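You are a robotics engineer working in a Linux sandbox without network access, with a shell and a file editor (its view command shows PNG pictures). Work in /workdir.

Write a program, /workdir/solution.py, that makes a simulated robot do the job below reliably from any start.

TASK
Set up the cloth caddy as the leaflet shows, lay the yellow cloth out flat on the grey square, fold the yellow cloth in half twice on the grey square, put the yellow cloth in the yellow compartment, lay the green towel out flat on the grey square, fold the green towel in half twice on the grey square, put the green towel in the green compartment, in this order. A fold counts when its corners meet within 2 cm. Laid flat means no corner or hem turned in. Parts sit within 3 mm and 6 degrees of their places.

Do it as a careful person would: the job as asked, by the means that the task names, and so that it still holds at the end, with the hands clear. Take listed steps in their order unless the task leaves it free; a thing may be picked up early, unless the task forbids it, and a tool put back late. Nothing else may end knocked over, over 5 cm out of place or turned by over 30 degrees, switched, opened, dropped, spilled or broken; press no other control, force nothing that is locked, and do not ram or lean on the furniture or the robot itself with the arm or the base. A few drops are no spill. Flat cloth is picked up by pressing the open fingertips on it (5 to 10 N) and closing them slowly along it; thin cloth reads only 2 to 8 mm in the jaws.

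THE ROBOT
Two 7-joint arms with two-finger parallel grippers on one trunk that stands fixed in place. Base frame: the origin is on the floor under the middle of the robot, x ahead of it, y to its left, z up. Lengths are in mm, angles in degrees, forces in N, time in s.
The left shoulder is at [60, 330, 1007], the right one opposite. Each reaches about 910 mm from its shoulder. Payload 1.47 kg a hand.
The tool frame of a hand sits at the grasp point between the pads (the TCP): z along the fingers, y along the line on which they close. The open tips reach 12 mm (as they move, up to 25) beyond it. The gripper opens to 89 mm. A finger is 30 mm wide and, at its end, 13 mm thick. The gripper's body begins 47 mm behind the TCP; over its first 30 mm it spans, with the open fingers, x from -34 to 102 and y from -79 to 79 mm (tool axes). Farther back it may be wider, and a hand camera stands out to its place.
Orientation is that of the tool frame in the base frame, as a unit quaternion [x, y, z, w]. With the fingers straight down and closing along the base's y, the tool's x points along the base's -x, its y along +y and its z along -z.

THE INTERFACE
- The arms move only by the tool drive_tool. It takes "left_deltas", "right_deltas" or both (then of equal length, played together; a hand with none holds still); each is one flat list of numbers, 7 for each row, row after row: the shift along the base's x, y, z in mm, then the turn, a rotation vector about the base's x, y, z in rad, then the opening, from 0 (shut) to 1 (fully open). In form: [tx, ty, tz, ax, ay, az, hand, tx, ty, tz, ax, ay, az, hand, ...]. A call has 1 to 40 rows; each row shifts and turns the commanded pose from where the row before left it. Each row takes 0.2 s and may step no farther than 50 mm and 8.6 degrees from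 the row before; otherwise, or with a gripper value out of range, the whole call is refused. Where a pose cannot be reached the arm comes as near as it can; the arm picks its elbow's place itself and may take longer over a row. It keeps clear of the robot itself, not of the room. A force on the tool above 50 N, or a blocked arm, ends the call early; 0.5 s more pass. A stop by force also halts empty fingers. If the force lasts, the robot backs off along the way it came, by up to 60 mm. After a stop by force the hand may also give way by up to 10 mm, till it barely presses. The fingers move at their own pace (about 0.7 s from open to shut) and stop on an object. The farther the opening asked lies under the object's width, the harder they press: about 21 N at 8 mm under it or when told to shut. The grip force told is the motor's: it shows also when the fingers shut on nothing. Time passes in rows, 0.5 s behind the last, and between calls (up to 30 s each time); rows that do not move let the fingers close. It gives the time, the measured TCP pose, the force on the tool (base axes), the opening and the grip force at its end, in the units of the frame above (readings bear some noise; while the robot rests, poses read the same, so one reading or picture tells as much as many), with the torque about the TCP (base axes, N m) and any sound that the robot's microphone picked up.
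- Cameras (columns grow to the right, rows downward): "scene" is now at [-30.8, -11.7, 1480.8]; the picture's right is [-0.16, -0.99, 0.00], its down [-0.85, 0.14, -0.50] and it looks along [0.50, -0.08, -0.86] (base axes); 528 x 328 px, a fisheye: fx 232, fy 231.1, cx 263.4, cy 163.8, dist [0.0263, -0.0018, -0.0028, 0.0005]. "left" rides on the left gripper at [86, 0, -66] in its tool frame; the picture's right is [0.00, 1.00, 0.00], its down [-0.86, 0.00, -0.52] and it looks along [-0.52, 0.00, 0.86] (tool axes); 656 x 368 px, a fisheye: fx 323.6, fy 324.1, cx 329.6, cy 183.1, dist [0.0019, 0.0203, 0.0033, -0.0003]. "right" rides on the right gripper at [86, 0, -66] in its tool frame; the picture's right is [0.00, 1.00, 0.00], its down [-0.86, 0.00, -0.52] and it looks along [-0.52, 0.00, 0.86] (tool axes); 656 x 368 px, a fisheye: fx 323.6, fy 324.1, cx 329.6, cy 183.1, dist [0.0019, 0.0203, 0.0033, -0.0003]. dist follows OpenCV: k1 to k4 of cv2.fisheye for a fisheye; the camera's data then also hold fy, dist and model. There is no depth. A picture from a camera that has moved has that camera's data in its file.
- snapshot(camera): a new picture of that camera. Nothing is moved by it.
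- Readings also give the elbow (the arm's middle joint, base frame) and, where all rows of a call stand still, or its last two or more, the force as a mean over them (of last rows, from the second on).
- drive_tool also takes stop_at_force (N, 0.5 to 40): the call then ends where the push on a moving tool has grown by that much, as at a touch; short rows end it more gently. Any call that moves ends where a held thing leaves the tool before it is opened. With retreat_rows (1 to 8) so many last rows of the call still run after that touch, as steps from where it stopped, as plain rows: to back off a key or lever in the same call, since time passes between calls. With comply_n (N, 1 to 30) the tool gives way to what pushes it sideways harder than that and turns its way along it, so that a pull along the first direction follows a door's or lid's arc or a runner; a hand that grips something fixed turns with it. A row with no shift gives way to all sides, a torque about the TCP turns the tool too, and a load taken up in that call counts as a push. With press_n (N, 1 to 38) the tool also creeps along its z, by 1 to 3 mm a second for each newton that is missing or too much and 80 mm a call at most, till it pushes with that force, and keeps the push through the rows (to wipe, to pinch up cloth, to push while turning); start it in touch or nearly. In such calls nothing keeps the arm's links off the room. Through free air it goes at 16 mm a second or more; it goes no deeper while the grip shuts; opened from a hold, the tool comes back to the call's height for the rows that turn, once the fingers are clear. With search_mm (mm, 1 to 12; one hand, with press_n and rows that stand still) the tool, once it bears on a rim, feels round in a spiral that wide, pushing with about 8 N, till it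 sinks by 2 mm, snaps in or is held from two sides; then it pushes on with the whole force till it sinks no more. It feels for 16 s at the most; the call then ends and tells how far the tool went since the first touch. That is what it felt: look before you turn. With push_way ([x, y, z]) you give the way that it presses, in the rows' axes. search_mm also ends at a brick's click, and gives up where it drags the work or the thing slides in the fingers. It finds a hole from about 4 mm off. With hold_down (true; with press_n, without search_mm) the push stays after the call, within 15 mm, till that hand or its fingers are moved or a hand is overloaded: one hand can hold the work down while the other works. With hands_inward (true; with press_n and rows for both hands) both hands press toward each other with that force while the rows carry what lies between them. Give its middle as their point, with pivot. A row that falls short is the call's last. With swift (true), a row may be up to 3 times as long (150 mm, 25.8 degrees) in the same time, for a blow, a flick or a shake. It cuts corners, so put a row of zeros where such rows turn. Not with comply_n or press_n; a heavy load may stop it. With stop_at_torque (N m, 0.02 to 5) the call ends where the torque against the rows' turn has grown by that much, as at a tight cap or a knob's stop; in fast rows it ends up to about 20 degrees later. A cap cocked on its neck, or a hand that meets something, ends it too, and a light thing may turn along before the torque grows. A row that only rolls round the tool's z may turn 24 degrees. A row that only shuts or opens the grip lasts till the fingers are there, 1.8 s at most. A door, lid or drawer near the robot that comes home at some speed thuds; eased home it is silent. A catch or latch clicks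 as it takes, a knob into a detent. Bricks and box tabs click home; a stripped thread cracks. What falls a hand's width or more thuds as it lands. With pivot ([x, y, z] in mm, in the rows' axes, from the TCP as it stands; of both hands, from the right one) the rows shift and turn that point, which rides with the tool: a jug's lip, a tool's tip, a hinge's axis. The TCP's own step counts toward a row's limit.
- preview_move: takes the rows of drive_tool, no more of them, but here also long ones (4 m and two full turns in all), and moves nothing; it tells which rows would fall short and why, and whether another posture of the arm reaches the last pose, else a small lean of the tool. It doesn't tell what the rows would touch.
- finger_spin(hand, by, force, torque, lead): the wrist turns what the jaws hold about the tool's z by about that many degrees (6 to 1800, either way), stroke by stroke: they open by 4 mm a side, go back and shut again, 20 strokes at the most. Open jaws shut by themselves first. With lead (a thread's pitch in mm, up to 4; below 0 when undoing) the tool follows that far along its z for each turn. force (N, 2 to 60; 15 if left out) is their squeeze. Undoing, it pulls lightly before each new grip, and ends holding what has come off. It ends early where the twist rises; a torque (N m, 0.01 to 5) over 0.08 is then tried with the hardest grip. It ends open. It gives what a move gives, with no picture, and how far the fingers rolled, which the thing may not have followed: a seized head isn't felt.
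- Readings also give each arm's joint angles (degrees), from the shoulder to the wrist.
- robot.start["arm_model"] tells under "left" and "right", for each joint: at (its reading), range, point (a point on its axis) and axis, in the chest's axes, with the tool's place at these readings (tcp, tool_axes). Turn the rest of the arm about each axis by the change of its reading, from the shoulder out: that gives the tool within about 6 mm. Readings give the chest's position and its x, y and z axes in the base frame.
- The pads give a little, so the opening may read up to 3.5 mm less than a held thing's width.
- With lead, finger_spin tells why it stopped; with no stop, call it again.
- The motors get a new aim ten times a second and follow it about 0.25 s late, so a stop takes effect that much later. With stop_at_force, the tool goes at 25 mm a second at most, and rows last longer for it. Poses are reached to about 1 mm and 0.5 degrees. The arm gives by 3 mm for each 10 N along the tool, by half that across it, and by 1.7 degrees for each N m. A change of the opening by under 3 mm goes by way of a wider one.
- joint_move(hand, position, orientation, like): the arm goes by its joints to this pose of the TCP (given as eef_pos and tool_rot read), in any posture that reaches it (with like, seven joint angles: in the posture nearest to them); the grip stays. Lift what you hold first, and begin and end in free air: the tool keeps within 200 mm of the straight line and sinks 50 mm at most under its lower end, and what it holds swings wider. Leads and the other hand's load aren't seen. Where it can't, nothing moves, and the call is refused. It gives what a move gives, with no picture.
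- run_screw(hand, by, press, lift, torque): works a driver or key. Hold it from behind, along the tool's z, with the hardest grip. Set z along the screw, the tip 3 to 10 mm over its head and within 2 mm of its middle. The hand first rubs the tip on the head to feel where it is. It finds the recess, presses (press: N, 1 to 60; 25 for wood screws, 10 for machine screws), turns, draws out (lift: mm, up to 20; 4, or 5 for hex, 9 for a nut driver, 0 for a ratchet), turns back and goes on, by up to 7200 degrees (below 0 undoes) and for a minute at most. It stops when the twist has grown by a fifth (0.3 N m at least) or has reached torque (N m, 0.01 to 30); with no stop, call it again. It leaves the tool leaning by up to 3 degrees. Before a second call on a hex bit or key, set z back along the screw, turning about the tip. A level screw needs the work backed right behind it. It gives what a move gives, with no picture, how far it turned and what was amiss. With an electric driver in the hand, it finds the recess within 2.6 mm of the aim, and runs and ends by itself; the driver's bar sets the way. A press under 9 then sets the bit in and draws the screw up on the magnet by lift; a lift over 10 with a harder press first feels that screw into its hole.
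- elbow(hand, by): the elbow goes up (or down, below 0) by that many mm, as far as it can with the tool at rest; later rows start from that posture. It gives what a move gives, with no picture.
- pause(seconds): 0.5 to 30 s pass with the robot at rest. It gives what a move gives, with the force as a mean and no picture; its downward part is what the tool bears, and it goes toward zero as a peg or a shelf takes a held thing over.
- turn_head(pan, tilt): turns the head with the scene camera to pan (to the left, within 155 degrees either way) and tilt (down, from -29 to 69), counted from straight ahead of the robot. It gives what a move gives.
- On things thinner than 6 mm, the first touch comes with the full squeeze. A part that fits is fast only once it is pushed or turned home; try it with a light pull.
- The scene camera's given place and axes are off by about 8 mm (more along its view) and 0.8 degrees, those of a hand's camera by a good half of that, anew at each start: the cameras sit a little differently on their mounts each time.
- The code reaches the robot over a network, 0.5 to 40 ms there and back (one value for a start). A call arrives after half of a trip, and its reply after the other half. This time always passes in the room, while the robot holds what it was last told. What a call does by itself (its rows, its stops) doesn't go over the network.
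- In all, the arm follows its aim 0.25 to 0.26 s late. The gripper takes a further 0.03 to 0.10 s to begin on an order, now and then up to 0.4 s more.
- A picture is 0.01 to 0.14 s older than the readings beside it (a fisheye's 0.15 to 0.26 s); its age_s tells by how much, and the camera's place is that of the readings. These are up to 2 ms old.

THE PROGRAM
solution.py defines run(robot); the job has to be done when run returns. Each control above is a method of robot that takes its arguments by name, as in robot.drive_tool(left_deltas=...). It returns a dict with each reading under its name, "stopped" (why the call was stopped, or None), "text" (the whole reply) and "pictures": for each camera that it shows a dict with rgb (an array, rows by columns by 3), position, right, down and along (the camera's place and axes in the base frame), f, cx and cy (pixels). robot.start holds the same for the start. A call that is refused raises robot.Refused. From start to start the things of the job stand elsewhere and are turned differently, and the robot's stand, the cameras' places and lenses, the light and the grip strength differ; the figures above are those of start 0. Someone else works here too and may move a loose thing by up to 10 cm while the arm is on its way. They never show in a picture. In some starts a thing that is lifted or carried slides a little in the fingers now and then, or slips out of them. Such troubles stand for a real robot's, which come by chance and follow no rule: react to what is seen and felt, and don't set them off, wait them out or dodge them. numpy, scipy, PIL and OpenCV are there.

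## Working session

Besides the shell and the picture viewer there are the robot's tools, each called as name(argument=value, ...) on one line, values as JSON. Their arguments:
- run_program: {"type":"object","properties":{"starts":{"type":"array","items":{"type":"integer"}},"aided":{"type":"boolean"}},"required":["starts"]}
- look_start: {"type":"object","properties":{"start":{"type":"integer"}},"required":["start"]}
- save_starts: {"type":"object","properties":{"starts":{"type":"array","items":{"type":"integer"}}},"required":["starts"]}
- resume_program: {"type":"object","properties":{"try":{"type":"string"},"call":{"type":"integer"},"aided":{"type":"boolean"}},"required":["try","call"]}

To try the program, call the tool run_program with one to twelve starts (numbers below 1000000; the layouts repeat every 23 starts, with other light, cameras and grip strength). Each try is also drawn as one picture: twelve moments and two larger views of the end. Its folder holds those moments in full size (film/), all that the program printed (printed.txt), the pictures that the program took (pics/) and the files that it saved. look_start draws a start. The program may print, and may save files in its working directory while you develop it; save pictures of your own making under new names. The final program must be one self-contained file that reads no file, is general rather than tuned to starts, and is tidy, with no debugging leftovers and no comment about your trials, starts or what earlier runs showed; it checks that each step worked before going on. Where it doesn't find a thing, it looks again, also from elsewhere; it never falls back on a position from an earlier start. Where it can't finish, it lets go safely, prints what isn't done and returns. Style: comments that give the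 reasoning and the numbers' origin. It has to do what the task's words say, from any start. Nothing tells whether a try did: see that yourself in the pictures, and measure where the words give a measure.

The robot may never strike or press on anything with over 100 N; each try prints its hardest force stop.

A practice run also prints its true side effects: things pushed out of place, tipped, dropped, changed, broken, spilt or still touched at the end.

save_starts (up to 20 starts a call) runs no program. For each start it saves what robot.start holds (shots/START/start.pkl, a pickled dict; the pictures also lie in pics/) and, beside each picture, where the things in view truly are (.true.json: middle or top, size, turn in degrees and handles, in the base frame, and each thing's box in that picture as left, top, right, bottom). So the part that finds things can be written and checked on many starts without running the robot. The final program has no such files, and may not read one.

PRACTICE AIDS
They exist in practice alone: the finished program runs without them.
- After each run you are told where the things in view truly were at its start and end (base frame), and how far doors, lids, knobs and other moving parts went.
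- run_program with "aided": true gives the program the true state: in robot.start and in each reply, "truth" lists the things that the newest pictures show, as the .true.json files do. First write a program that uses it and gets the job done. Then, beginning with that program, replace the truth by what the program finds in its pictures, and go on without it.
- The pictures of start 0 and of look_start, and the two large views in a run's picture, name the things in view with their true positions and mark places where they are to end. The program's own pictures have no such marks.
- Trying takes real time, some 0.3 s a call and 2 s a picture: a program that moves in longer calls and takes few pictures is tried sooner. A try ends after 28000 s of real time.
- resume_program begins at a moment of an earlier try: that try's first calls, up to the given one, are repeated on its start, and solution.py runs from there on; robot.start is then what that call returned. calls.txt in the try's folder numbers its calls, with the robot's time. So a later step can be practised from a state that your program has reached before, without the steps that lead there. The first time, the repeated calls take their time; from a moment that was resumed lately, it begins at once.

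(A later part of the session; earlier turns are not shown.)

```bash
cd /workdir/src; cat p3_caddy.py m_caddy.py
```

```text
# ---------------------------------------------------------------- the caddy and its parts

# Sizes measured in calibrated pictures. The caddy's own x runs from its yellow to its green end.
END = {'yellow': -1, 'green': 1}
FLOOR, WALL = 4, 45
PATCH_AT, PATCH_HALF = 93.3, (79, 78)       # the compartments' coloured floors
SOCKET_AT, SOCKET_TOP = (70, -107), 32      # the sockets are on the outside of one long wall
DIVIDER_LONG, DIVIDER_HIGH = 178, 50
REST_FLOOR = 5                              # the divider stands this high in its slotted rest
HEAD_RADIUS, HEAD_LONG, STEM_RADIUS, PEG_LONG = 11, 26, 5, 42


class Caddy:
    def __init__(self, centre, turn):
        self.centre, self.turn = centre, turn

    def point(self, x, y):
        return self.centre + x * heading(self.turn) + y * heading(self.turn + 90)

    def compartment(self, colour):
        return self.point(END[colour] * PATCH_AT, 0)

    def socket(self, colour):
        return self.point(END[colour] * SOCKET_AT[0], SOCKET_AT[1])

    def covers(self, xy, margin=0):
        """Whether xy lies within the outer walls, which measure 376 by 188."""
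        d = xy - self.centre
        return (np.abs(d @ heading(self.turn)) < 188 + margin) & (np.abs(d @ heading(self.turn + 90)) < 94 + margin)


def spot_caddy(view, near, reach):
    """A yellow and a green patch side by side, at the distance of the caddy's floors."""
    grid = Grid(near, reach, 2.5)
    found = [[grid.middle(blob) for blob in grid.blobs(view.plan(view.colourness(colour), grid, FLOOR) > 0.5, 9000, 36000)]
             for colour in END]
    pairs = [(abs(norm(green - yellow) - 2 * PATCH_AT), yellow, green) for yellow in found[0] for green in found[1]]
    for off, yellow, green in sorted(pairs, key=lambda pair: pair[0]):
        # Between the floors runs a light strip; between two heaps of cloth there is dark table.
        strip = view.sample(view.whiteness(), np.linspace(yellow, green, 60)[None], FLOOR)
        if off < 30 and strip.max() > 0.45 * np.percentile(view.whiteness(), 90):
            return Caddy((yellow + green) / 2, bearing(green - yellow))
    return None


def fit_caddy(view, caddy):
    """Places the caddy by the eight edges of its coloured floors."""
    x = np.r_[caddy.centre, caddy.turn]
    for reach in (14, 4):
        edges = []
        for colour in END:
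            for side in (0, 90, 180, 270):
                out, half = heading(x[2] + side), PATCH_HALF[side // 90 % 2]
                starts = Caddy(x[:2], x[2]).compartment(colour) + out * half
                starts = starts + np.linspace(-68, 68, 18)[:, None] * heading(x[2] + side + 90)
                edges.append((colour, side, half, view.onto(view.edge(view.chroma(colour), starts, FLOOR, out, reach), FLOOR)))
        # The fourth unknown, a scale, takes up what the camera's height is off by.
        fit = least_squares(lambda x: np.concatenate([
            (x[:2] + (points - x[:2]) * x[3] - Caddy(x[:2], x[2]).compartment(colour)) @ heading(x[2] + side) - half
            for colour, side, half, points in edges]), np.r_[x, 1], loss='cauchy', f_scale=reach / 8)
        x = fit.x[:3]
    log('caddy', np.round(fit.x, 3).tolist(), np.median(np.abs(fit.fun)), len(fit.fun))  #D
    return Caddy(x[:2], x[2]) if len(fit.fun) > 40 and np.median(np.abs(fit.fun)) < 1 else None


def find_caddy(arms, known=None):
    """Measures the caddy from above its middle, where its walls hide none of its floor."""
    def guesses():
        yield known
        for scene in scene_views(arms):
            yield spot_caddy(scene, vec(620, 0), (330, 800))

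    for caddy in guesses():
        for _ in range(3 if caddy else 0):
            view = arms.look(R, caddy.centre, 300, easy_yaw(R, caddy.centre, caddy.turn + 270))
            caddy = spot_caddy(view, caddy.centre, 330)
            caddy = caddy and fit_caddy(view, caddy)
            if caddy is None:
                break
            if norm(caddy.centre - view.eye[:2]) < 30:
                return caddy
    raise Failed('the caddy was not found')


def search_views(arms, caddy):
    """Pictures of the table round the caddy, first of the side on which its parts are laid out."""
    for x, y, yaw in ((0, -230, 90), (80, -230, 180), (-110, -230, 180), (0, -60, 90), (-40, -400, 120), (0, 200, 200)):
        p = caddy.centre + (x, y)
        yield arms.look(R, p, 340, easy_yaw(R, p, yaw))


def spot_divider(view, caddy):
    """The middle and bearing of the divider's top edge, and the width of what shows of it."""
    top = REST_FLOOR + DIVIDER_HIGH
    grid = Grid(view.eye, (view.eye[2] - top) * 0.9, 0.5)
    white = view.plan(view.whiteness(), grid, top)
    table = np.percentile(white[white > 0], 25)
    # An edge lies halfway between the table and the brightest spot near it.
    mask = (white > 1.8 * table) & (white > (table + ndi.maximum_filter(white, 13)) / 2)
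    for blob in grid.blobs(mask, 400, 9000):
        middle, length, width, angle = oblong(grid.points[blob])
        if abs(length - DIVIDER_LONG) < 12 and width < 45 and not caddy.covers(middle, 15):
            log('divider', middle, length, width, angle)  #D
            return middle, angle, width
    return None


def find_divider(arms, caddy):
    """Looks from where only the top edge shows, in the attitude in which the hand will grip."""
    for view in search_views(arms, caddy):
        found = spot_divider(view, caddy)
        for _ in range(4):
            if found is None:
                break
            middle, yaw = found[0], easy_yaw(R, found[0], found[1], 180)
            found = spot_divider(arms.look(R, middle, 250, yaw), caddy)
            if found and found[2] < 7 and norm(found[0] - middle) < 6:
                return found[0], easy_yaw(R, found[0], found[1], 180)
    raise Failed('the divider was not found standing in its rest')


def divider_seated(arms, caddy):
    """Pushes the divider home near both ends and checks the height of its top there."""
    heights = [arms.feel(R, at(caddy.point(0, y), FLOOR + DIVIDER_HIGH), attitude(180 + caddy.turn), 10) for y in (50, -50)]
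    return np.abs(np.subtract(heights, FLOOR + DIVIDER_HIGH)).max() < 3


def holding_divider(p, bottom, yaw):
    """The hand's pose on the divider. The ends of the fingers go 26 below its top, 8 above the rest."""
    return tips_at(at(p, bottom + DIVIDER_HIGH - 26), attitude(yaw, CAMERA_LEAN, yaw + 180))


def insert_divider(arms, caddy):
    """Slips the held divider into its slots, one end first. True if it went down to the floor.

    It has 1 mm of play at each end, no more than the arm's steps. So one lower corner dips into its
    slot well clear of the wall and then slides up to the wall; that leaves all the play to the other.
    """
    yaw = easy_yaw(R, caddy.centre, caddy.turn + 270)
    axis = at(heading(caddy.turn), 0)

    def pose(x, y, z, tilt, turn=0):
        corner = at(caddy.point(x, y - DIVIDER_LONG / 2), z)
        return swung(swung(holding_divider(caddy.point(x, y), z, yaw), corner, axis, tilt), corner, UP, turn)

    for x in (0, 1.5, -1.5, 3, -3):
        if not arms.settle(R, *pose(x, 4, WALL + 14, 7)):
            return False
        entered = arms.move(R, *pose(x, 4, WALL - 7, 7), step=1.5, stop_at_force=3)
        log('  dip', x, entered, arms.place(R) - pose(x, 4, WALL, 7)[0], arms.last['right_ft_force'], arms.last['right_wrist_torque'])  #D
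        if entered:
            break
    else:
        return False
    for turn in (0, 0.6, -0.6, 1.2, -1.2):
        arms.move(R, *pose(x, -2, WALL - 7, 7, turn), step=2)
        entered = arms.path([{R: pose(x, -2, WALL - 7, 0, turn)}, {R: pose(x, -2, WALL - 14, 0, turn)}], step=1.5, stop_at_force=3)
        log('  level', turn, entered, arms.place(R) - pose(x, -2, WALL, 0)[0], arms.a[R], arms.last['right_ft_force'], arms.last['right_wrist_torque'])  #D
        if entered:
            arms.move(R, *pose(x, -1, FLOOR - 2, 0, turn), step=3, stop_at_force=6)
            log('  down', arms.place(R) - pose(x, -1, FLOOR, 0)[0], arms.last['right_ft_force'], arms.last['right_wrist_torque'])  #D
            return True
    return False


def set_divider(arms, caddy):
    for _ in range(3):
        middle, yaw = find_divider(arms, caddy)
        # The fingers keep the lean of the look, so the camera's errors are the same as over the caddy.
        arms.settle(R, *holding_divider(middle, REST_FLOOR + 40, yaw), 30)
        if arms.move(R, *holding_divider(middle, REST_FLOOR, yaw), stop_at_force=5):
            arms.grip([R], 0)
        log('  grip', arms.opening(R), arms.last['right_ft_force'], arms.last['right_wrist_torque'], arms.place(R) - arms.p[R])  #D
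        arms.path([{R: (arms.p[R] + 16 * UP,)}], step=6)
        arms.rise([R], 85)
        if not arms.holds(R):
            continue
        for _ in range(3):
            caddy = find_caddy(arms, caddy)
            if insert_divider(arms, caddy) or not arms.holds(R):
                break
            arms.rise([R], 60)
        arms.grip([R], 24)
        arms.rise([R], 60)
        caddy = find_caddy(arms, caddy)
        if divider_seated(arms, caddy):
            return caddy
    raise Failed('the divider is not in its slots')


def peg_outlines(view, colour):
    """The outlines (pixels) of all patches of that colour that are about as large as a peg."""
    chroma = view.chroma(colour)
    labels, _ = ndi.label(view.colourness(colour) > 0.5)
    for k, box in enumerate(ndi.find_objects(labels), 1):
        corner = np.array([box[1].start, box[0].start]) - 4
        end = np.array([box[1].stop, box[0].stop]) + 4
        if corner.min() < 0 or end[0] > labels.shape[1] or end[1] > labels.shape[0] or not 16 < (end - corner).max() < 170:
            continue
        # Enlarged four times and cut halfway up each edge, for a fraction of a pixel.
        part = np.s_[corner[1]:end[1], corner[0]:end[0]]
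        near = ndi.binary_dilation(labels[part] == k, iterations=2)
        large = cv2.resize(chroma[part] * near, None, fx=4, fy=4, interpolation=cv2.INTER_CUBIC)
        mask = (large > ndi.maximum_filter(large, 17) / 2) & (large > large.max() / 5)
        line = max(cv2.findContours(mask.astype(np.uint8), cv2.RETR_EXTERNAL, cv2.CHAIN_APPROX_NONE)[0], key=len)
        yield (line[::max(1, len(line) // 50), 0] + 0.5) / 4 - 0.5 + corner


def fit_peg(view, pixels, pose, start):
    """Fits pose(x) = (middle of the head's top, axis toward the stem) so that the outline's rays graze the peg."""
    rays = view.ray(pixels)

    def misses(x):
        top, axis = pose(x)
        depths = (rays @ (top + PEG_LONG / 2 * axis - view.eye))[:, None] + np.arange(-26, 26.1, 0.5)
        q = view.eye + depths[..., None] * rays[:, None] - top
        along = q @ axis
        across = norm(q - along[..., None] * axis)
        gaps = []
        for thick, long in ((HEAD_RADIUS, HEAD_LONG), (STEM_RADIUS, PEG_LONG)):
            u, w = across - thick, np.maximum(-along, along - long)
            gaps.append(np.minimum(np.maximum(u, w), 0) + np.hypot(np.maximum(u, 0), np.maximum(w, 0)))
        return np.min(gaps, (0, 2))

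    fit = least_squares(misses, start, loss='soft_l1', f_scale=0.5, diff_step=None, max_nfev=25)
    return (np.abs(fit.fun).mean(), *pose(fit.x))


def spot_peg(view, colour, caddy):
    """The peg as (top, axis), standing or lying, whichever explains an outline best."""
    fits = []
    for pixels in peg_outlines(view, colour):
        p = view.onto(pixels.mean(0), 20)
        area = cv2.contourArea(view.onto(pixels, 20).astype(np.float32))
        if not 200 < area < 1700 or norm(p - view.eye[:2]) > 1.1 * view.eye[2]:
            continue
        tops = [PEG_LONG] + [SOCKET_TOP + HEAD_LONG] * bool(norm(p - caddy.socket(colour)) < 35)
        fits += [fit_peg(view, pixels, lambda x: (at(x, z), -UP), view.onto(pixels.mean(0), z - 13)) for z in tops]
        z = HEAD_RADIUS + FLOOR * caddy.covers(p)
        p, _, _, angle = oblong(view.onto(pixels, z))
        fits += [fit_peg(view, pixels, lambda x: (at(x, z), at(heading(x[2]), 0)), np.r_[p - 20 * heading(way), way])
                 for way in angle + np.arange(0, 360, 90)]
    if not fits:
        return None
    miss, top, axis = min(fits, key=lambda fit: fit[0])
    log('peg', colour, miss, top, axis, np.round([f[0] for f in fits], 2).tolist())  #D
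    return (top, axis) if miss < 1.2 else None


def upright(axis):
    return axis[2] < -0.5


def find_peg(arms, colour, caddy, known=None):
    """Looks at the peg from close above until a picture confirms the one before."""
    def guesses():
        yield known
        for view in search_views(arms, caddy):
            yield spot_peg(view, colour, caddy)

    for peg in guesses():
        for _ in range(3 if peg else 0):
            middle = peg[0] + HEAD_LONG / 2 * peg[1]
            peg = spot_peg(arms.look(R, middle, 210, easy_yaw(R, middle, 180 + azimuth(R, middle))), colour, caddy)
            if peg is None:
                break
            if norm(peg[0][:2] + HEAD_LONG / 2 * peg[1][:2] - middle[:2]) < 15:
                return peg
    raise Failed(f'the {colour} peg was not found')


def grip_peg(arms, p, a):
    """Comes down with the ends of the fingers to p, grips and lifts. True if the head is in the jaws."""
    arms.path([{R: (*tips_at(at(p, 90), a), 38)}])
    arms.settle(R, *tips_at(p + 32 * UP, a))
    if arms.move(R, *tips_at(p, a), stop_at_force=4):
        arms.grip([R], 0)
    log('  grip', arms.opening(R), arms.last['right_ft_force'], arms.place(R) - arms.p[R])  #D
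    if not abs(arms.opening(R) - 2 * HEAD_RADIUS) < 5:
        arms.grip([R], 38)
    arms.rise([R], 85, step=30, wait=1)
    return arms.holds(R)


def set_down(arms, p, a):
    """Lowers the held peg till it touches, with the ends of the fingers at about p, and lets go."""
    if arms.path([{R: tips_at(at(p, p[2] + 70), a)}]) and arms.settle(R, *tips_at(p + 12 * UP, a)):
        arms.move(R, *tips_at(p - 2 * UP, a), step=1, stop_at_force=2.5)
    log('  set down', arms.place(R) - tips_at(p, a)[0], arms.opening(R), arms.last['right_ft_force'])  #D
    arms.grip([R], 40)
    arms.rise([R], 70, step=25)


def free_ground(square):
    """A place on the square, which is still empty, where the right hand can lean either way."""
    return square - (110, 100)


def lay_peg_on_square(arms, top, axis, square):
    """Takes a lying peg to free ground, stem pointing away, where the hand has room to lean far over."""
    p = top + 17 * axis     # between the head's middle and the peg's, to stay clear of things at either end
    yaw = easy_yaw(R, p, bearing(axis), 180)
    a = attitude(yaw, lean_to_reach(R, p, yaw + 180), yaw + 180)
    low = 2 + 15 * np.sin(np.radians(norm(a[1:])))     # a finger's lower corner, 15 from its middle, stays 2 high
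    if not grip_peg(arms, at(p, top[2] - HEAD_RADIUS + low), a):
        return None
    # Of the two ways round, one would wind the wrist to its stop; a peg turned 50 degrees off serves too.
    goal = square
    way = min((azimuth(R, goal) + off for off in (0, 50, -50)),
              key=lambda way: max(abs(wrap(yaw + way - bearing(axis) - 180 - azimuth(R, goal))), 131))
    yaw = easy_yaw(R, goal, yaw + way - bearing(axis))
    set_down(arms, at(goal, low), attitude(yaw, norm(a[1:]), yaw + 180))
    return at(goal - 17 * heading(way), HEAD_RADIUS), at(heading(way), 0)


def stand_peg_up(arms, top, axis, square):
    """The quarter turn is split: 58 degrees at the grip, and 32 after it, when the camera is the low side."""
    yaw = easy_yaw(R, top, bearing(axis) + 180)
    if not grip_peg(arms, at(top + 14 * axis, 15), attitude(yaw, 58, yaw + 180)):
        return None
    goal = free_ground(square)
    yaw = 180 + azimuth(R, goal)
    set_down(arms, at(goal - 4 * heading(yaw), PEG_LONG - 14), attitude(yaw, 32, yaw))
    return at(goal, PEG_LONG), -UP


def insert_peg(arms, caddy, colour, holding):
    """Lowers the held peg's stem into its socket. True if it went in."""
    # The fingers close along the wall, and lean toward it if they lean at all.
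    socket = caddy.socket(colour)
    yaw = easy_yaw(R, socket, caddy.turn + 270)

    def stem_at(depth):
        return tips_at(*holding(at(socket, SOCKET_TOP - depth + PEG_LONG), yaw))

    def depth():
        return stem_at(0)[0][2] - arms.place(R)[2]

    above = arms.move(R, *stem_at(-45), wait=1) and arms.move(R, *stem_at(-12), stop_at_force=4)
    if not (above and arms.settle(R, *stem_at(-12)) and arms.holds(R)):
        return False
    # The hole has 0.5 of play and no chamfer, so mostly the stem meets the rim and has to feel for it.
    arms.move(R, *stem_at(11), step=1.5, stop_at_force=3)
    touched = depth()
    log('  plumb', arms.place(R) - stem_at(0)[0], arms.last['right_ft_force'])  #D
    if touched < 7:
        arms.press(R, 6, search_mm=4)
        log('  searched', arms.place(R) - stem_at(0)[0], arms.last['right_ft_force'], arms.opening(R))  #D
        return depth() > touched + 7
    arms.move(R, *stem_at(PEG_LONG - HEAD_LONG), step=1.5, stop_at_force=4)
    return True


def carry_peg_to_socket(arms, top, caddy, colour, square):
    """Returns the caddy as last measured and where the peg should now be, if that is known."""
    lean = lean_to_reach(R, top, azimuth(R, top))

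    def holding(top, yaw):
        # Nearly the whole head lies between the pads, or it would swivel there. They sit 5 off its
        # middle, which keeps their edges off the caddy's wall.
        return top - 21 * UP + 5 * at(heading(yaw), 0), attitude(yaw, lean, yaw + 180)

    if not grip_peg(arms, *holding(top, 180 + azimuth(R, top))):
        return caddy, None
    for _ in range(2):
        inserted = insert_peg(arms, caddy, colour, holding)
        if inserted:
            arms.grip([R], 34)
        arms.rise([R], 70, step=20)
        caddy = find_caddy(arms, caddy)     # it is light, and a touch may have shifted it
        if inserted or not arms.holds(R):
            return caddy, (at(caddy.socket(colour), SOCKET_TOP + HEAD_LONG), -UP)
    # The peg may have turned in the fingers: put down, it can be gripped afresh.
    top = at(free_ground(square), PEG_LONG)
    set_down(arms, *holding(top, 180 + azimuth(R, top)))
    return caddy, (top, -UP)


def set_peg(arms, colour, caddy, square):
    peg = None
    for _ in range(10):
        top, axis = find_peg(arms, colour, caddy, peg)
        if upright(axis):
            seat = at(caddy.socket(colour), SOCKET_TOP + HEAD_LONG)
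            if norm(top[:2] - seat[:2]) < 5:
                top[2] = arms.feel(R, seat, attitude(180 + caddy.turn), 10)
                if abs(top[2] - seat[2]) < 2.5:
                    return caddy
            caddy, peg = carry_peg_to_socket(arms, top, caddy, colour, square)
        elif np.abs(top[:2] - square).max() < SQUARE - 60 and abs(wrap(bearing(axis) - azimuth(R, top))) < 70:
            peg = stand_peg_up(arms, top, axis, square)
        else:
            peg = lay_peg_on_square(arms, top, axis, square)
    raise Failed(f'the {colour} peg is not in its socket')


def run(robot):
    arms = Arms(robot)
    try:
        square = survey(arms); log('square', square, 't', arms.last['time'])
        caddy = find_caddy(arms)
        caddy = set_divider(arms, caddy); log('DIVIDER done', arms.last['time'])
        for colour in END:
            caddy = set_peg(arms, colour, caddy, square); log('PEG done', colour, arms.last['time'])
    except Failed as e:
        log('FAILED', e); print('FAILED', e)
    arms.look(R, caddy.point(0, -110), 300, 90)
    log([(n, t.get('centre'), t.get('tilt'), t.get('yaw'), t.get('foot_top_z')) for n, t in arms.truth.items() if 'peg' in n or n in ('divider', 'cloth caddy')])
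```

```bash
cd /workdir/src; cat p4_cloth.py
```

```text
# ---------------------------------------------------------------- the cloths in pictures

CLOTH = 275                                 # the side of either cloth, measured in the pictures
THICK = {'yellow': 2.3, 'green': 4.5}       # what one layer reads when pinched, that is doubled and squeezed
PINCH = {'yellow': 46, 'green': 54}         # the least opening that gathers a safe ridge; the towel is stiffer
SLANT = 50                                  # the bearing across the cloth when it is folded once


def outline_of(mask, grid):
    """Points 1 mm apart round the mask, counterclockwise."""
    line = max(cv2.findContours(mask.astype(np.uint8), cv2.RETR_EXTERNAL, cv2.CHAIN_APPROX_NONE)[0], key=cv2.contourArea)
    points = grid.xy(line[:, 0])
    if cross(points, np.roll(points, -1, 0)).sum() < 0:
        points = points[::-1]
    points = ndi.gaussian_filter1d(points, 1.0, axis=0, mode='wrap')
    points = np.vstack([points, points[:1]])
    run = np.r_[0, np.cumsum(norm(np.diff(points, axis=0)))]
    return np.stack([np.interp(np.arange(run[-1]), run, xy) for xy in points.T], 1)


def line_through(points):
    """A point on the best line, its direction from the first point on, and the scatter about it."""
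    middle = points.mean(0)
    _, spread, axes = np.linalg.svd(points - middle, full_matrices=False)
    return middle, axes[0] * np.sign(axes[0] @ (points[-1] - points[0])), spread[1] / np.sqrt(len(points))


@dataclass
class Corner:
    tip: np.ndarray
    inward: np.ndarray
    index: int          # along the outline
    doubt: float        # about 2 for a true corner of the cloth, 8 for a mere bulge
    angle: float = 0


def corners_of(outline, leg=26):
    """Where the outline bends sharply. A true corner is square and pointed and has straight legs."""
    before, after = np.roll(outline, 10, 0) - outline, np.roll(outline, -10, 0) - outline
    bend = 180 - np.degrees(np.arctan2(cross(after, before), (before * after).sum(1))) % 360
    corners = []
    for i in np.flatnonzero((bend > 40) & (bend == ndi.maximum_filter1d(bend, 17, mode='wrap'))):
        (p, d, rough), (q, e, rough_too) = (line_through(outline.take(i + way * np.arange(4, leg), 0, mode='wrap')) for way in (-1, 1))
        angle = (bearing(d) - bearing(e)) % 360
        if 25 < angle < 150:
            tip = p + d * cross(q - p, e) / cross(d, e)
            blunt = norm(outline - tip).min()
            corners.append(Corner(tip, unit(d + e), i, abs(angle - 90) / 15 + blunt / 1.2 + max(rough, rough_too) / 0.4, angle))
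    return corners


class Shape:
    """What a picture from above shows of a cloth whose edges lie at height z."""

    def __init__(self, view, grid, mask, z):
        self.outline = outline_of(mask, grid)
        self.centre, self.cover = grid.middle(mask), mask.sum() / CLOTH ** 2
        # The outermost points: far left, far right, near right and near left.
        self.turn = wrap(oblong(self.outline)[3], 90)
        self.quad = np.array([self.outline[np.argmax(self.outline @ heading(self.turn + way))] for way in (45, -45, -135, 135)])
        self.sides = norm(self.quad - np.roll(self.quad, -1, 0))
        self.fill = mask.sum() / cv2.contourArea(self.quad.astype(np.float32))
        # A hem or fold lying on the cloth shows as a sharp step in brightness, of some 4 % a mm.
        light = np.log(cv2.GaussianBlur(view.plan(view.rgb[..., 1], grid, z).astype(np.float32), (0, 0), 1.2) + 8)
        steps = np.hypot(ndi.sobel(light, 0), ndi.sobel(light, 1)) / 8 * ndi.binary_erosion(mask, iterations=5)
        self.seams = (steps > 0.04).sum()
        self.corners = corners_of(self.outline)
        for corner in self.corners:
            near = norm(grid.points - corner.tip - 22 * corner.inward) < 26
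            corner.doubt += abs(corner.angle - 90) / 15 + np.clip((np.sort(steps[near])[-40] - 0.018) * 60, 0, 2.5)
        for p in cv2.approxPolyDP(cv2.convexHull(self.outline.astype(np.float32)), 7, True)[:, 0]:
            if all(norm(corner.tip - p) > 30 for corner in self.corners):
                self.corners.append(self.bulge(np.argmin(norm(self.outline - p))))
        self.image, self.grid, self.mask = view.plan(view.rgb, grid, z), grid, mask  #D

    def bulge(self, i):
        along = self.outline[(i + 18) % len(self.outline)] - self.outline[i - 18]
        return Corner(self.outline[i], unit(vec(-along[1], along[0])), i, 8)

    def edge(self, p, way):
        """Where the line from p along way leaves the cloth."""
        near = np.abs(cross(self.outline - p, way)) < 1.5
        return p + way * ((self.outline[near] - p) @ way).max()

    def flat(self):
        """A corner turned in leaves a blunt one, and a hem turned in takes 4 % or more of the area."""
        sharp = all(any(norm(corner.tip - p) < 10 and 60 < corner.angle < 108 for corner in self.corners) for p in self.quad)
        return sharp and self.cover > 0.965 and 0.96 < self.fill < 1.06 and self.sides.min() > 0.93 * CLOTH and self.seams < 400

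    def save(self, tag, marks={}):  #D
        im = self.image[..., ::-1].copy(); px = lambda p: tuple(int(x) for x in ((self.grid.centre - p[:2]) / self.grid.mm + self.grid.half)[::-1])  #D
        for p in self.outline[::4]: im[px(p)[::-1]] = (255, 0, 0)  #D
        for c in self.corners: cv2.circle(im, px(c.tip), 3, (0, 0, 255), 1); cv2.putText(im, '%.1f/%d' % (c.doubt, c.angle), (px(c.tip)[0] + 6, px(c.tip)[1] - 6), 0, 0.42, (255, 255, 255), 1)  #D
        for h, p in marks.items(): cv2.putText(im, h[0].upper(), (px(p)[0] - 5, px(p)[1] + 5), 0, 0.6, (255, 0, 255), 2)  #D
        self.tag = tag; cv2.imwrite(f'top{tag}.png', im)  #D


# ---------------------------------------------------------------- handling a cloth

def leaning_to_reach(hand, p, yaw):
    """Beyond 695 from the shoulder, each degree of lean gains some 4 mm."""
    return attitude(yaw, np.clip((radius(hand, p) - 695) / 4, 0, 40), azimuth(hand, p))


def within_wrist(hand, p, yaw):
    middle = 180 + azimuth(hand, p)
    return np.clip(yaw, middle - 165, middle + 165)


def clearance(places):
    """How far each hand's place is from the other's arm, seen from above."""
    gaps = []
    for hand in BOTH:
        arm, other = places[hand][:2] - SHOULDER[hand], places[OTHER[hand]][:2] - SHOULDER[hand]
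        gaps.append(norm(other - arm * np.clip(other @ arm / (arm @ arm), 0, 1)))
    return min(gaps)


def facing(hand, across=90):
    """For hands only 100 apart along the bearing across: each leans away from the other, its camera outside."""
    yaw = across + 180 * (hand == L)
    return attitude(yaw, 11, yaw)


def side_by_side(middle, width, across=90, lean=0):
    return {hand: (middle + SIDE[hand] * at(heading(across), 0) * width / 2, facing(hand, across) + attitude(0, lean, 0)) for hand in BOTH}


class Cloth:
    """One cloth on its way from its heap to its compartment."""

    def __init__(self, arms, colour, square, caddy):
        self.arms, self.colour, self.square, self.caddy = arms, colour, square, caddy
        self.jaw, self.thick = PINCH[colour], THICK[colour]
        self.place = None       # where it should be now
        self.let_go_at = 0      # +1 or -1 if it was just spread and let go at the far or near side
        self.tag = ''  #D

    # -- looking

    def patches(self, view, grid, z):
        """The patches of its colour, largest first, without the caddy's floor and the leaflet behind."""
        mask = view.plan(view.colourness(self.colour), grid, z) > 0.5
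        found = [blob for blob in grid.blobs(mask, 5000, 1.3 * CLOTH ** 2)
                 if grid.middle(blob)[0] < self.square[0] + 270 and not self.caddy.covers(grid.middle(blob))]
        return sorted(found, key=lambda blob: -blob.sum())

    def view_of(self, p, height):
        # From a little nearer than p, so that the open fingers hide nothing of a flat cloth.
        hand = min(BOTH, key=lambda hand: radius(hand, p))
        short = max(0, radius(hand, p) - 680)
        view = self.arms.look(hand, p - (25, 0) - short * heading(azimuth(hand, p)), height, 180, np.degrees(short / height))
        for hand in BOTH:
            self.arms.untwist(hand)
        return view

    def look(self, layers=1):
        def guesses():
            if self.place is not None:
                yield self.place
            for scene in scene_views(self.arms):
                grid = Grid(self.square, (330, 750), 3)
                yield from (grid.middle(blob) for blob in self.patches(scene, grid, 15)[:3])

        z = self.thick * (layers - 0.5)
        for guess in guesses():
            for _ in range(3):
                view, grid = self.view_of(guess, 410 if layers < 4 else 330), Grid(guess, 270)
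                found = self.patches(view, grid, z)
                if not found:
                    break
                shape = Shape(view, grid, ndi.binary_fill_holes(found[0]), z)
                if norm(shape.centre - guess) < 70:
                    self.place = shape.centre
                    shape.save(f'{self.arms.shots:03d}{self.tag}'); log('look', shape.tag, 't', self.arms.last['time'], 'cover', shape.cover, 'centre', shape.centre, 'sides', shape.sides, 'fill', shape.fill, 'seams', shape.seams, 'oblong', vec(*oblong(shape.outline)[1:]))  #D
                    return shape
                guess = shape.centre
        raise Failed(f'the {self.colour} cloth was not found on the table')

    def on_square(self, shape):
        return np.abs(shape.outline - self.square).max() < SQUARE

    # -- pinching and letting go

    def pinch(self, poses, jaw, force=7, layers=1):
        """Presses the open fingers on the cloth at {hand: (p, a)}, closes them slowly and lifts a little."""
        arms = self.arms

        def at_height(z):
            # A leaning finger, 30 wide, touches with its corner first.
            return {hand: (*tips_at(at(p, z + 15 * np.sin(np.radians(norm(a[1:])))), a), jaw) for hand, (p, a) in poses.items()}

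        arms.path([at_height(90), at_height(9 + 1.5 * self.thick * (layers - 1))])
        arms.path([at_height(-10)], stop_at_force=3)
        arms.jaw.update(dict.fromkeys(poses, 0))
        widths = (*[jaw] * 3 * (len(poses) - 1), *np.arange(jaw - 9, 8, -11.5), 0, 0)
        arms.rows(dict.fromkeys(poses, [[0] * 6 + [width / FULL_OPENING] for width in widths]), press_n=force, push_way=[0, 0, -1])
        o = [arms.opening(hand) for hand in poses]; z = [arms.place(hand)[2] for hand in poses]; f = [arms.last[hand + '_ft_force'][2] for hand in poses]  #D
        arms.lift_off(poses, 10, force)
        log('  pinch', *poses, jaw, 'z', np.array(z), np.array([arms.place(hand)[2] for hand in poses]), 'f', f, 'open', o, [arms.opening(hand) for hand in poses])  #D
        return all(arms.holds(hand) for hand in poses)

    def corner_pose(self, hand, corner, jaw, ridge=0, twist=0):
        """Where and how to pinch a corner, with both fingers just inside its two hems.

        ridge is the wanted angle of the gathered ridge to the corner's middle line, and twist the
        turn that the hand is to make afterwards. They give way to the arm's reach and the wrist's stop.
        """
        inward, choices = bearing(corner.inward), []
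        for angle in range(-45, 46, 15):
            p = corner.tip + sum(heading(inward + k) * max(16, 3 + (jaw / 2 + 6) * abs(np.sin(np.radians(angle - k)))) for k in (-45, 45))
            if not corner.angle:
                p = corner.tip + 36 * corner.inward
            out = azimuth(hand, p) + wrap(inward + angle - azimuth(hand, p), 180)
            lean = lean_to_reach(hand, p, out)      # only along the ridge, or one finger would not touch
            for flip in (0, 180):
                wound = wrap(inward + angle + flip - azimuth(hand, p) - 180)
                now, later = abs(wound), abs(wound + twist)
                cost = abs(angle - ridge) / 15 + lean / 5 + max(now, later) / 200 + max(0, now - 150) / 3 + max(0, later - 150) / 8
                choices.append((cost, p, attitude(azimuth(hand, p) + 180 + np.clip(wound, -168, 168), min(lean, 32), out)))
        return min(choices, key=lambda choice: choice[0])[1:]

    def hover(self, p, a, jaw):
        return (*tips_at(at(p, 90), a), jaw)

    def seen_again(self, hand, corner, within):
        """The corner as the hand's camera now shows it, since it may have moved; None if it is gone."""
        view, grid = self.arms.view(hand), Grid(corner.tip, within + 40)
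        mask = view.plan(view.colourness(self.colour), grid, 2) > 0.5
        if mask.sum() < 500:
            return None
        same = [c for c in corners_of(outline_of(mask, grid), 22) if norm(c.tip - corner.tip) < within and c.inward @ corner.inward > 0.6]
        if same and corner.angle:
            return min(same, key=lambda c: norm(c.tip - corner.tip) + 4 * c.doubt)
        return corner if mask[norm(grid.points - corner.tip - 32 * corner.inward) < 5].any() else None

    def take_corner(self, hand, corner, within=45, **wishes):
        """Returns the corner as it was taken, or None."""
        for jaw in self.jaw + vec(0, 5, 10):
            self.arms.move(hand, *self.hover(*self.corner_pose(hand, corner, jaw, **wishes), jaw), wait=1)
            corner = self.seen_again(hand, corner, within)
            if corner is None or self.pinch({hand: self.corner_pose(hand, corner, jaw, **wishes)}, jaw):
                return corner
        return None

    def let_go(self, hands):
        self.arms.grip(hands, 40)
        self.arms.rise(hands, 110)

    def unpinch(self, shifts, jaw):
        """The pinch run backwards, which smooths the ridge out again, while each hand moves by its shift."""
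        arms = self.arms
        rows = {hand: [[0] * 7] * 4 + [[*shift / 4, 0, 0, 0, 0, width / FULL_OPENING]
                                       for width in np.linspace(max(arms.opening(hand) + 6, 14), jaw, 4)]
                for hand, shift in shifts.items()}
        arms.jaw.update(dict.fromkeys(shifts, jaw))
        arms.rows(rows, press_n=4, push_way=[0, 0, -1])
        arms.lift_off(shifts, 110, 4)

    def trail(self, hand, yaw):
        """Lifts the cloth clear and lays it down in a trail across the square, which brings out corners."""
        arms, side = self.arms, SIDE[hand]

        def pose(y, z, lean, way):
            return {hand: (at(self.square + (-45, side * y), z), attitude(yaw, lean, -side * way))}

        first = at(0.7 * arms.p[hand][:2] + 0.3 * (self.square - (45, 0)), 300)
        arms.path([{hand: (first, attitude(yaw, 20, azimuth(hand, first)))}, pose(-60, 390, 30, 70), pose(-135, 385, 40, 70)])
        if arms.holds(hand):
            arms.path([pose(-80, 320, 40, 70), pose(20, 215, 30, 80), pose(140, 70, 30, 80), pose(220, 36, 20, 90)], step=45)
        self.let_go([hand])
        self.place = self.square + (-45, side * 60)

    def put_down(self):
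        """Frees both hands after a step that went wrong, without letting the cloth fall."""
        arms = self.arms
        holding = [hand for hand in BOTH if arms.holds(hand)]
        if not holding or arms.p[holding[0]][2] < 100:
            return self.let_go(BOTH)
        spare = OTHER[holding[0]]
        arms.path([{spare: (None, None, 54)}, {spare: PARK[spare]}])
        self.trail(holding[0], 180)

    # -- laying it flat

    def best_pair(self, shape):
        """Two corners, one for each hand, that seem to be the ends of one hem, or None."""
        choices = []
        for left, right in permutations(shape.corners, 2):
            corners, apart, way = {L: left, R: right}, norm(left.tip - right.tip), unit(left.tip - right.tip)
            far = max(radius(hand, c.tip + 32 * c.inward) for hand, c in corners.items())
            if not 105 < apart < 1.17 * CLOTH or way[1] < -0.25 or far > 775:
                continue
            i, j = sorted((left.index, right.index))
            arcs = shape.outline[i:j], np.vstack([shape.outline[j:], shape.outline[:i]])
            crooked = min(np.abs(cross(arc - left.tip, way)).max() for arc in arcs)
            between = abs(wrap(bearing(left.inward) - bearing(right.inward)))
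            # Corners that were just let go are the likeliest to be creased: better take the other two.
            doubts = sorted(min(c.doubt + np.clip(self.let_go_at * (c.tip[0] - self.square[0]) / 100, -0.8, 0.8), 8.5) for c in (left, right))
            cost = (doubts[0] + 0.7 * doubts[1] + min(crooked / 9, 3) + abs(between - 90) / 22
                    + min(shape.cover, 1) * abs(apart - CLOTH) / 18 + max(0, far - 715) / 25 + 0.7 * (1 - way[1]))
            choices.append((cost, corners))
        cost, corners = min(choices, key=lambda choice: choice[0], default=(np.inf, None))
        return corners if cost < 17 else None

    def take_pair(self, corners, way):
        """Pinches both corners. Returns the yaws that will turn the hem between them square to the robot."""
        arms = self.arms
        turn = wrap(90 - bearing(corners[L].tip - corners[R].tip))

        def twist(hand, corner):
            return turn + np.clip(wrap(bearing(vec(-way, -SIDE[hand])) - bearing(corner.inward) - turn), -50, 50)

        wishes = {hand: dict(ridge=-SIDE[hand] * way * 45, twist=twist(hand, corners[hand])) for hand in BOTH}
        poses = {hand: self.corner_pose(hand, corners[hand], self.jaw, **wishes[hand]) for hand in BOTH}
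        right = poses[R][0]
        crowded = clearance({L: poses[L][0], R: right}) < 160     # the width of a hand
        arms.path([{L: self.hover(*poses[L], self.jaw), R: PARK[R] if crowded else self.hover(*poses[R], self.jaw)}])
        yaws = {}
        for hand in BOTH:
            corner = self.take_corner(hand, corners[hand], 85 if crowded and hand == R else 45, **wishes[hand])
            if corner is None:
                return None
            yaws[hand] = within_wrist(hand, self.square + (100 * way, 110 * SIDE[hand]), arms.a[hand][0] + twist(hand, corner))
            if crowded and hand == L:
                # The left hand swings its corner round the other one, till there is room for the right.
                arm = arms.p[L][:2] - right
                for part in np.linspace(0, 1, 11):
                    to = right + max(0.92 * norm(arm), 172) * heading(bearing(arm) + part * turn)
                    if clearance({L: to, R: right}) > 168:
                        break
                a = leaning_to_reach(L, to, arms.a[L][0] + part * twist(L, corner)) + attitude(0, 10, -90)
                arms.move(L, at(to, 60), a, step=25)
        return yaws

    def pulled_taut(self, waypoint, force=1.5):
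        """Parts the hands till the cloth between them is taut, and returns how far they are apart."""
        for hand in BOTH:
            self.arms.sync(hand)
        self.arms.path([waypoint], stop_at_force=force)
        return norm(self.arms.place(L) - self.arms.place(R))

    def spread(self, corners, heaped):
        """Hangs the cloth up by two corners and lays it on the square. False if it is still in the hands."""
        arms = self.arms
        # The hem ends up at the side of the square where it is now, so that no hand turns far.
        way = 1 if cross(corners[L].inward + corners[R].inward, corners[L].tip - corners[R].tip) < 0 else -1
        yaws = self.take_pair(corners, way)
        if yaws is None:
            return False
        width = norm(arms.p[L] - arms.p[R])
        if heaped:
            # Pulled open low over the table first: if the corners are opposite ones, it stays spread out.
            along, middle = unit((arms.p[L] - arms.p[R])[:2]), (arms.p[L] + arms.p[R])[:2] / 2
            room = 160 - abs(along[0]) * CLOTH / 2
            middle = vec(np.clip(middle[0], self.square[0] - 20 - room, self.square[0] - 20 + room),
                         max(middle[1], self.square[1] - 160 + along[1] * CLOTH / 2))

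            def low(width):
                places = {hand: middle + SIDE[hand] * along * width / 2 for hand in BOTH}
                return {hand: (at(p, 75), leaning_to_reach(hand, p, arms.a[hand][0]) + attitude(0, 8, -90 * SIDE[hand]))
                        for hand, p in places.items()}

            arms.path([low(width)])
            width = self.pulled_taut(low(CLOTH), 2)
            log('  low', width)  #D
            if width > CLOTH - 6:
                arms.rise(BOTH, -35)
                return False

        def both(x, z, width, lean, apart):
            # Leaning apart at the top keeps the wrists clear of each other.
            return {hand: (at(self.square + (x, SIDE[hand] * width / 2), z),
                           attitude(yaws[hand], lean, 0) + attitude(0, apart, -90 * SIDE[hand])) for hand in BOTH}

        arms.path([{hand: (arms.p[hand] + 100 * UP,) for hand in BOTH}, both(-25, 340, min(width - 8, CLOTH - 50), 10, 15)])
        width = self.pulled_taut(both(-25, 340, CLOTH + 8, 10, 15)) - 5
        log('  way', way, 'stretched', width, arms.opening(L), arms.opening(R))  #D
        if not (arms.holds(L) and arms.holds(R)) or width > CLOTH - 3:
            return False
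        end, apart = way * (CLOTH / 2 - 14) - 8, np.clip((175 - width) / 3, 0, 15)

        def before_end(by, z, down=0):
            x = end - way * by
            return both(x, z, width, (1 - down) * max(15, (x + 105) / 9) + down * way * 12, (1 - down) * 12 + down * apart)

        # One swift swing out and back: the lower hem flies outward and lands, and the rest is drawn off it.
        arms.path([before_end(130, CLOTH + 58)], wait=3)
        swing = ((170, CLOTH + 58), (250, CLOTH + 53), (290, CLOTH + 28), (240, CLOTH - 42), (160, CLOTH - 132, 0.4),
                 (95, 68, 0.8), (60, 46, 1), (30, 38, 1), (0, 33, 1))
        arms.path([before_end(*point) for point in swing], step=140, turn=20, swift=True, wait=1)
        self.place, self.let_go_at = self.square, way
        if apart > 4 or max(arms.p[hand][2] for hand in BOTH) > 50:
            return False
        if way < 0:
            arms.path([both(end - 4, 32, width, 0, 0)], step=10)
        self.unpinch({hand: vec(0, 0.3 * SIDE[hand] * self.jaw) for hand in BOTH}, self.jaw + 2)
        return True

    def pull_out(self, shape, outermost, count):
        """Takes one corner, to drag the cloth onto the square or, if it is there, to trail it out anew."""
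        arms = self.arms
        hand = L if shape.centre[1] > self.square[1] - 130 else R
        corners = shape.corners + [shape.bulge(i) for i in range(0, len(shape.outline), 25)]
        corners = [c for c in corners if radius(hand, c.tip + 32 * c.inward) < 775]
        if not corners:
            raise Failed(f'the {self.colour} cloth is out of reach')
        # Corners near the table's front edge, which is 40 short of the square's, come last.
        corner = min(corners, key=lambda c: (0 if outermost else c.doubt) - norm(c.tip - shape.centre) / 200
                     + 20 * (c.tip[0] < self.square[0] - 185) + max(0, radius(hand, c.tip + 32 * c.inward) - 755) / 3)
        shape.save(shape.tag, {hand: corner.tip + 32 * corner.inward})  #D
        arms.path([{OTHER[hand]: PARK[OTHER[hand]]}])
        if self.take_corner(hand, corner) is None:
            self.let_go([hand])
        elif self.astray(shape):
            self.tag = '_d'  #D
            to = self.square + (-15, 10) + 125 * unit(self.square - (35, 0) - shape.centre)
            yaw = arms.a[hand][0] + np.clip(wrap(bearing(shape.centre - to) - bearing(corner.inward)), -60, 60)
            a = leaning_to_reach(hand, to, within_wrist(hand, to, yaw))
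            arms.path([{hand: (arms.p[hand] + 15 * UP,)}, {hand: (at(to, 45), a)}], step=35)
            self.let_go([hand])
            self.place = to + 110 * unit(shape.centre - to)
        else:
            self.tag = '_t'  #D
            self.trail(hand, 180 + SIDE[hand] * (60, -30, 90)[count % 3])

    def astray(self, shape):
        return np.any(np.abs(shape.centre - self.square) > (115, 130))

    def lay_flat(self, shape=None):
        covers = []
        for count in range(25):
            shape = shape or self.look()
            if shape.flat() and self.on_square(shape):
                log('FLAT', self.colour, self.arms.last['time'])  #D
                return shape
            covers.append(shape.cover)
            stuck = len(covers) > 2 and max(covers[-3:]) < 0.66 and covers[-1] < covers[-3] + 0.08
            pair = None if stuck or self.astray(shape) else self.best_pair(shape)
            self.let_go_at = 0
            if pair:
                shape.save(shape.tag, {h: c.tip + 32 * c.inward for h, c in pair.items()}); self.tag = '_s'  #D
                if not self.spread(pair, shape.cover < 0.7):
                    self.tag = '_x'  #D
                    self.put_down()
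            else:
                self.pull_out(shape, stuck, count)
                covers = [] if stuck else covers
            shape = None
        raise Failed(f'the {self.colour} cloth could not be laid flat')
```

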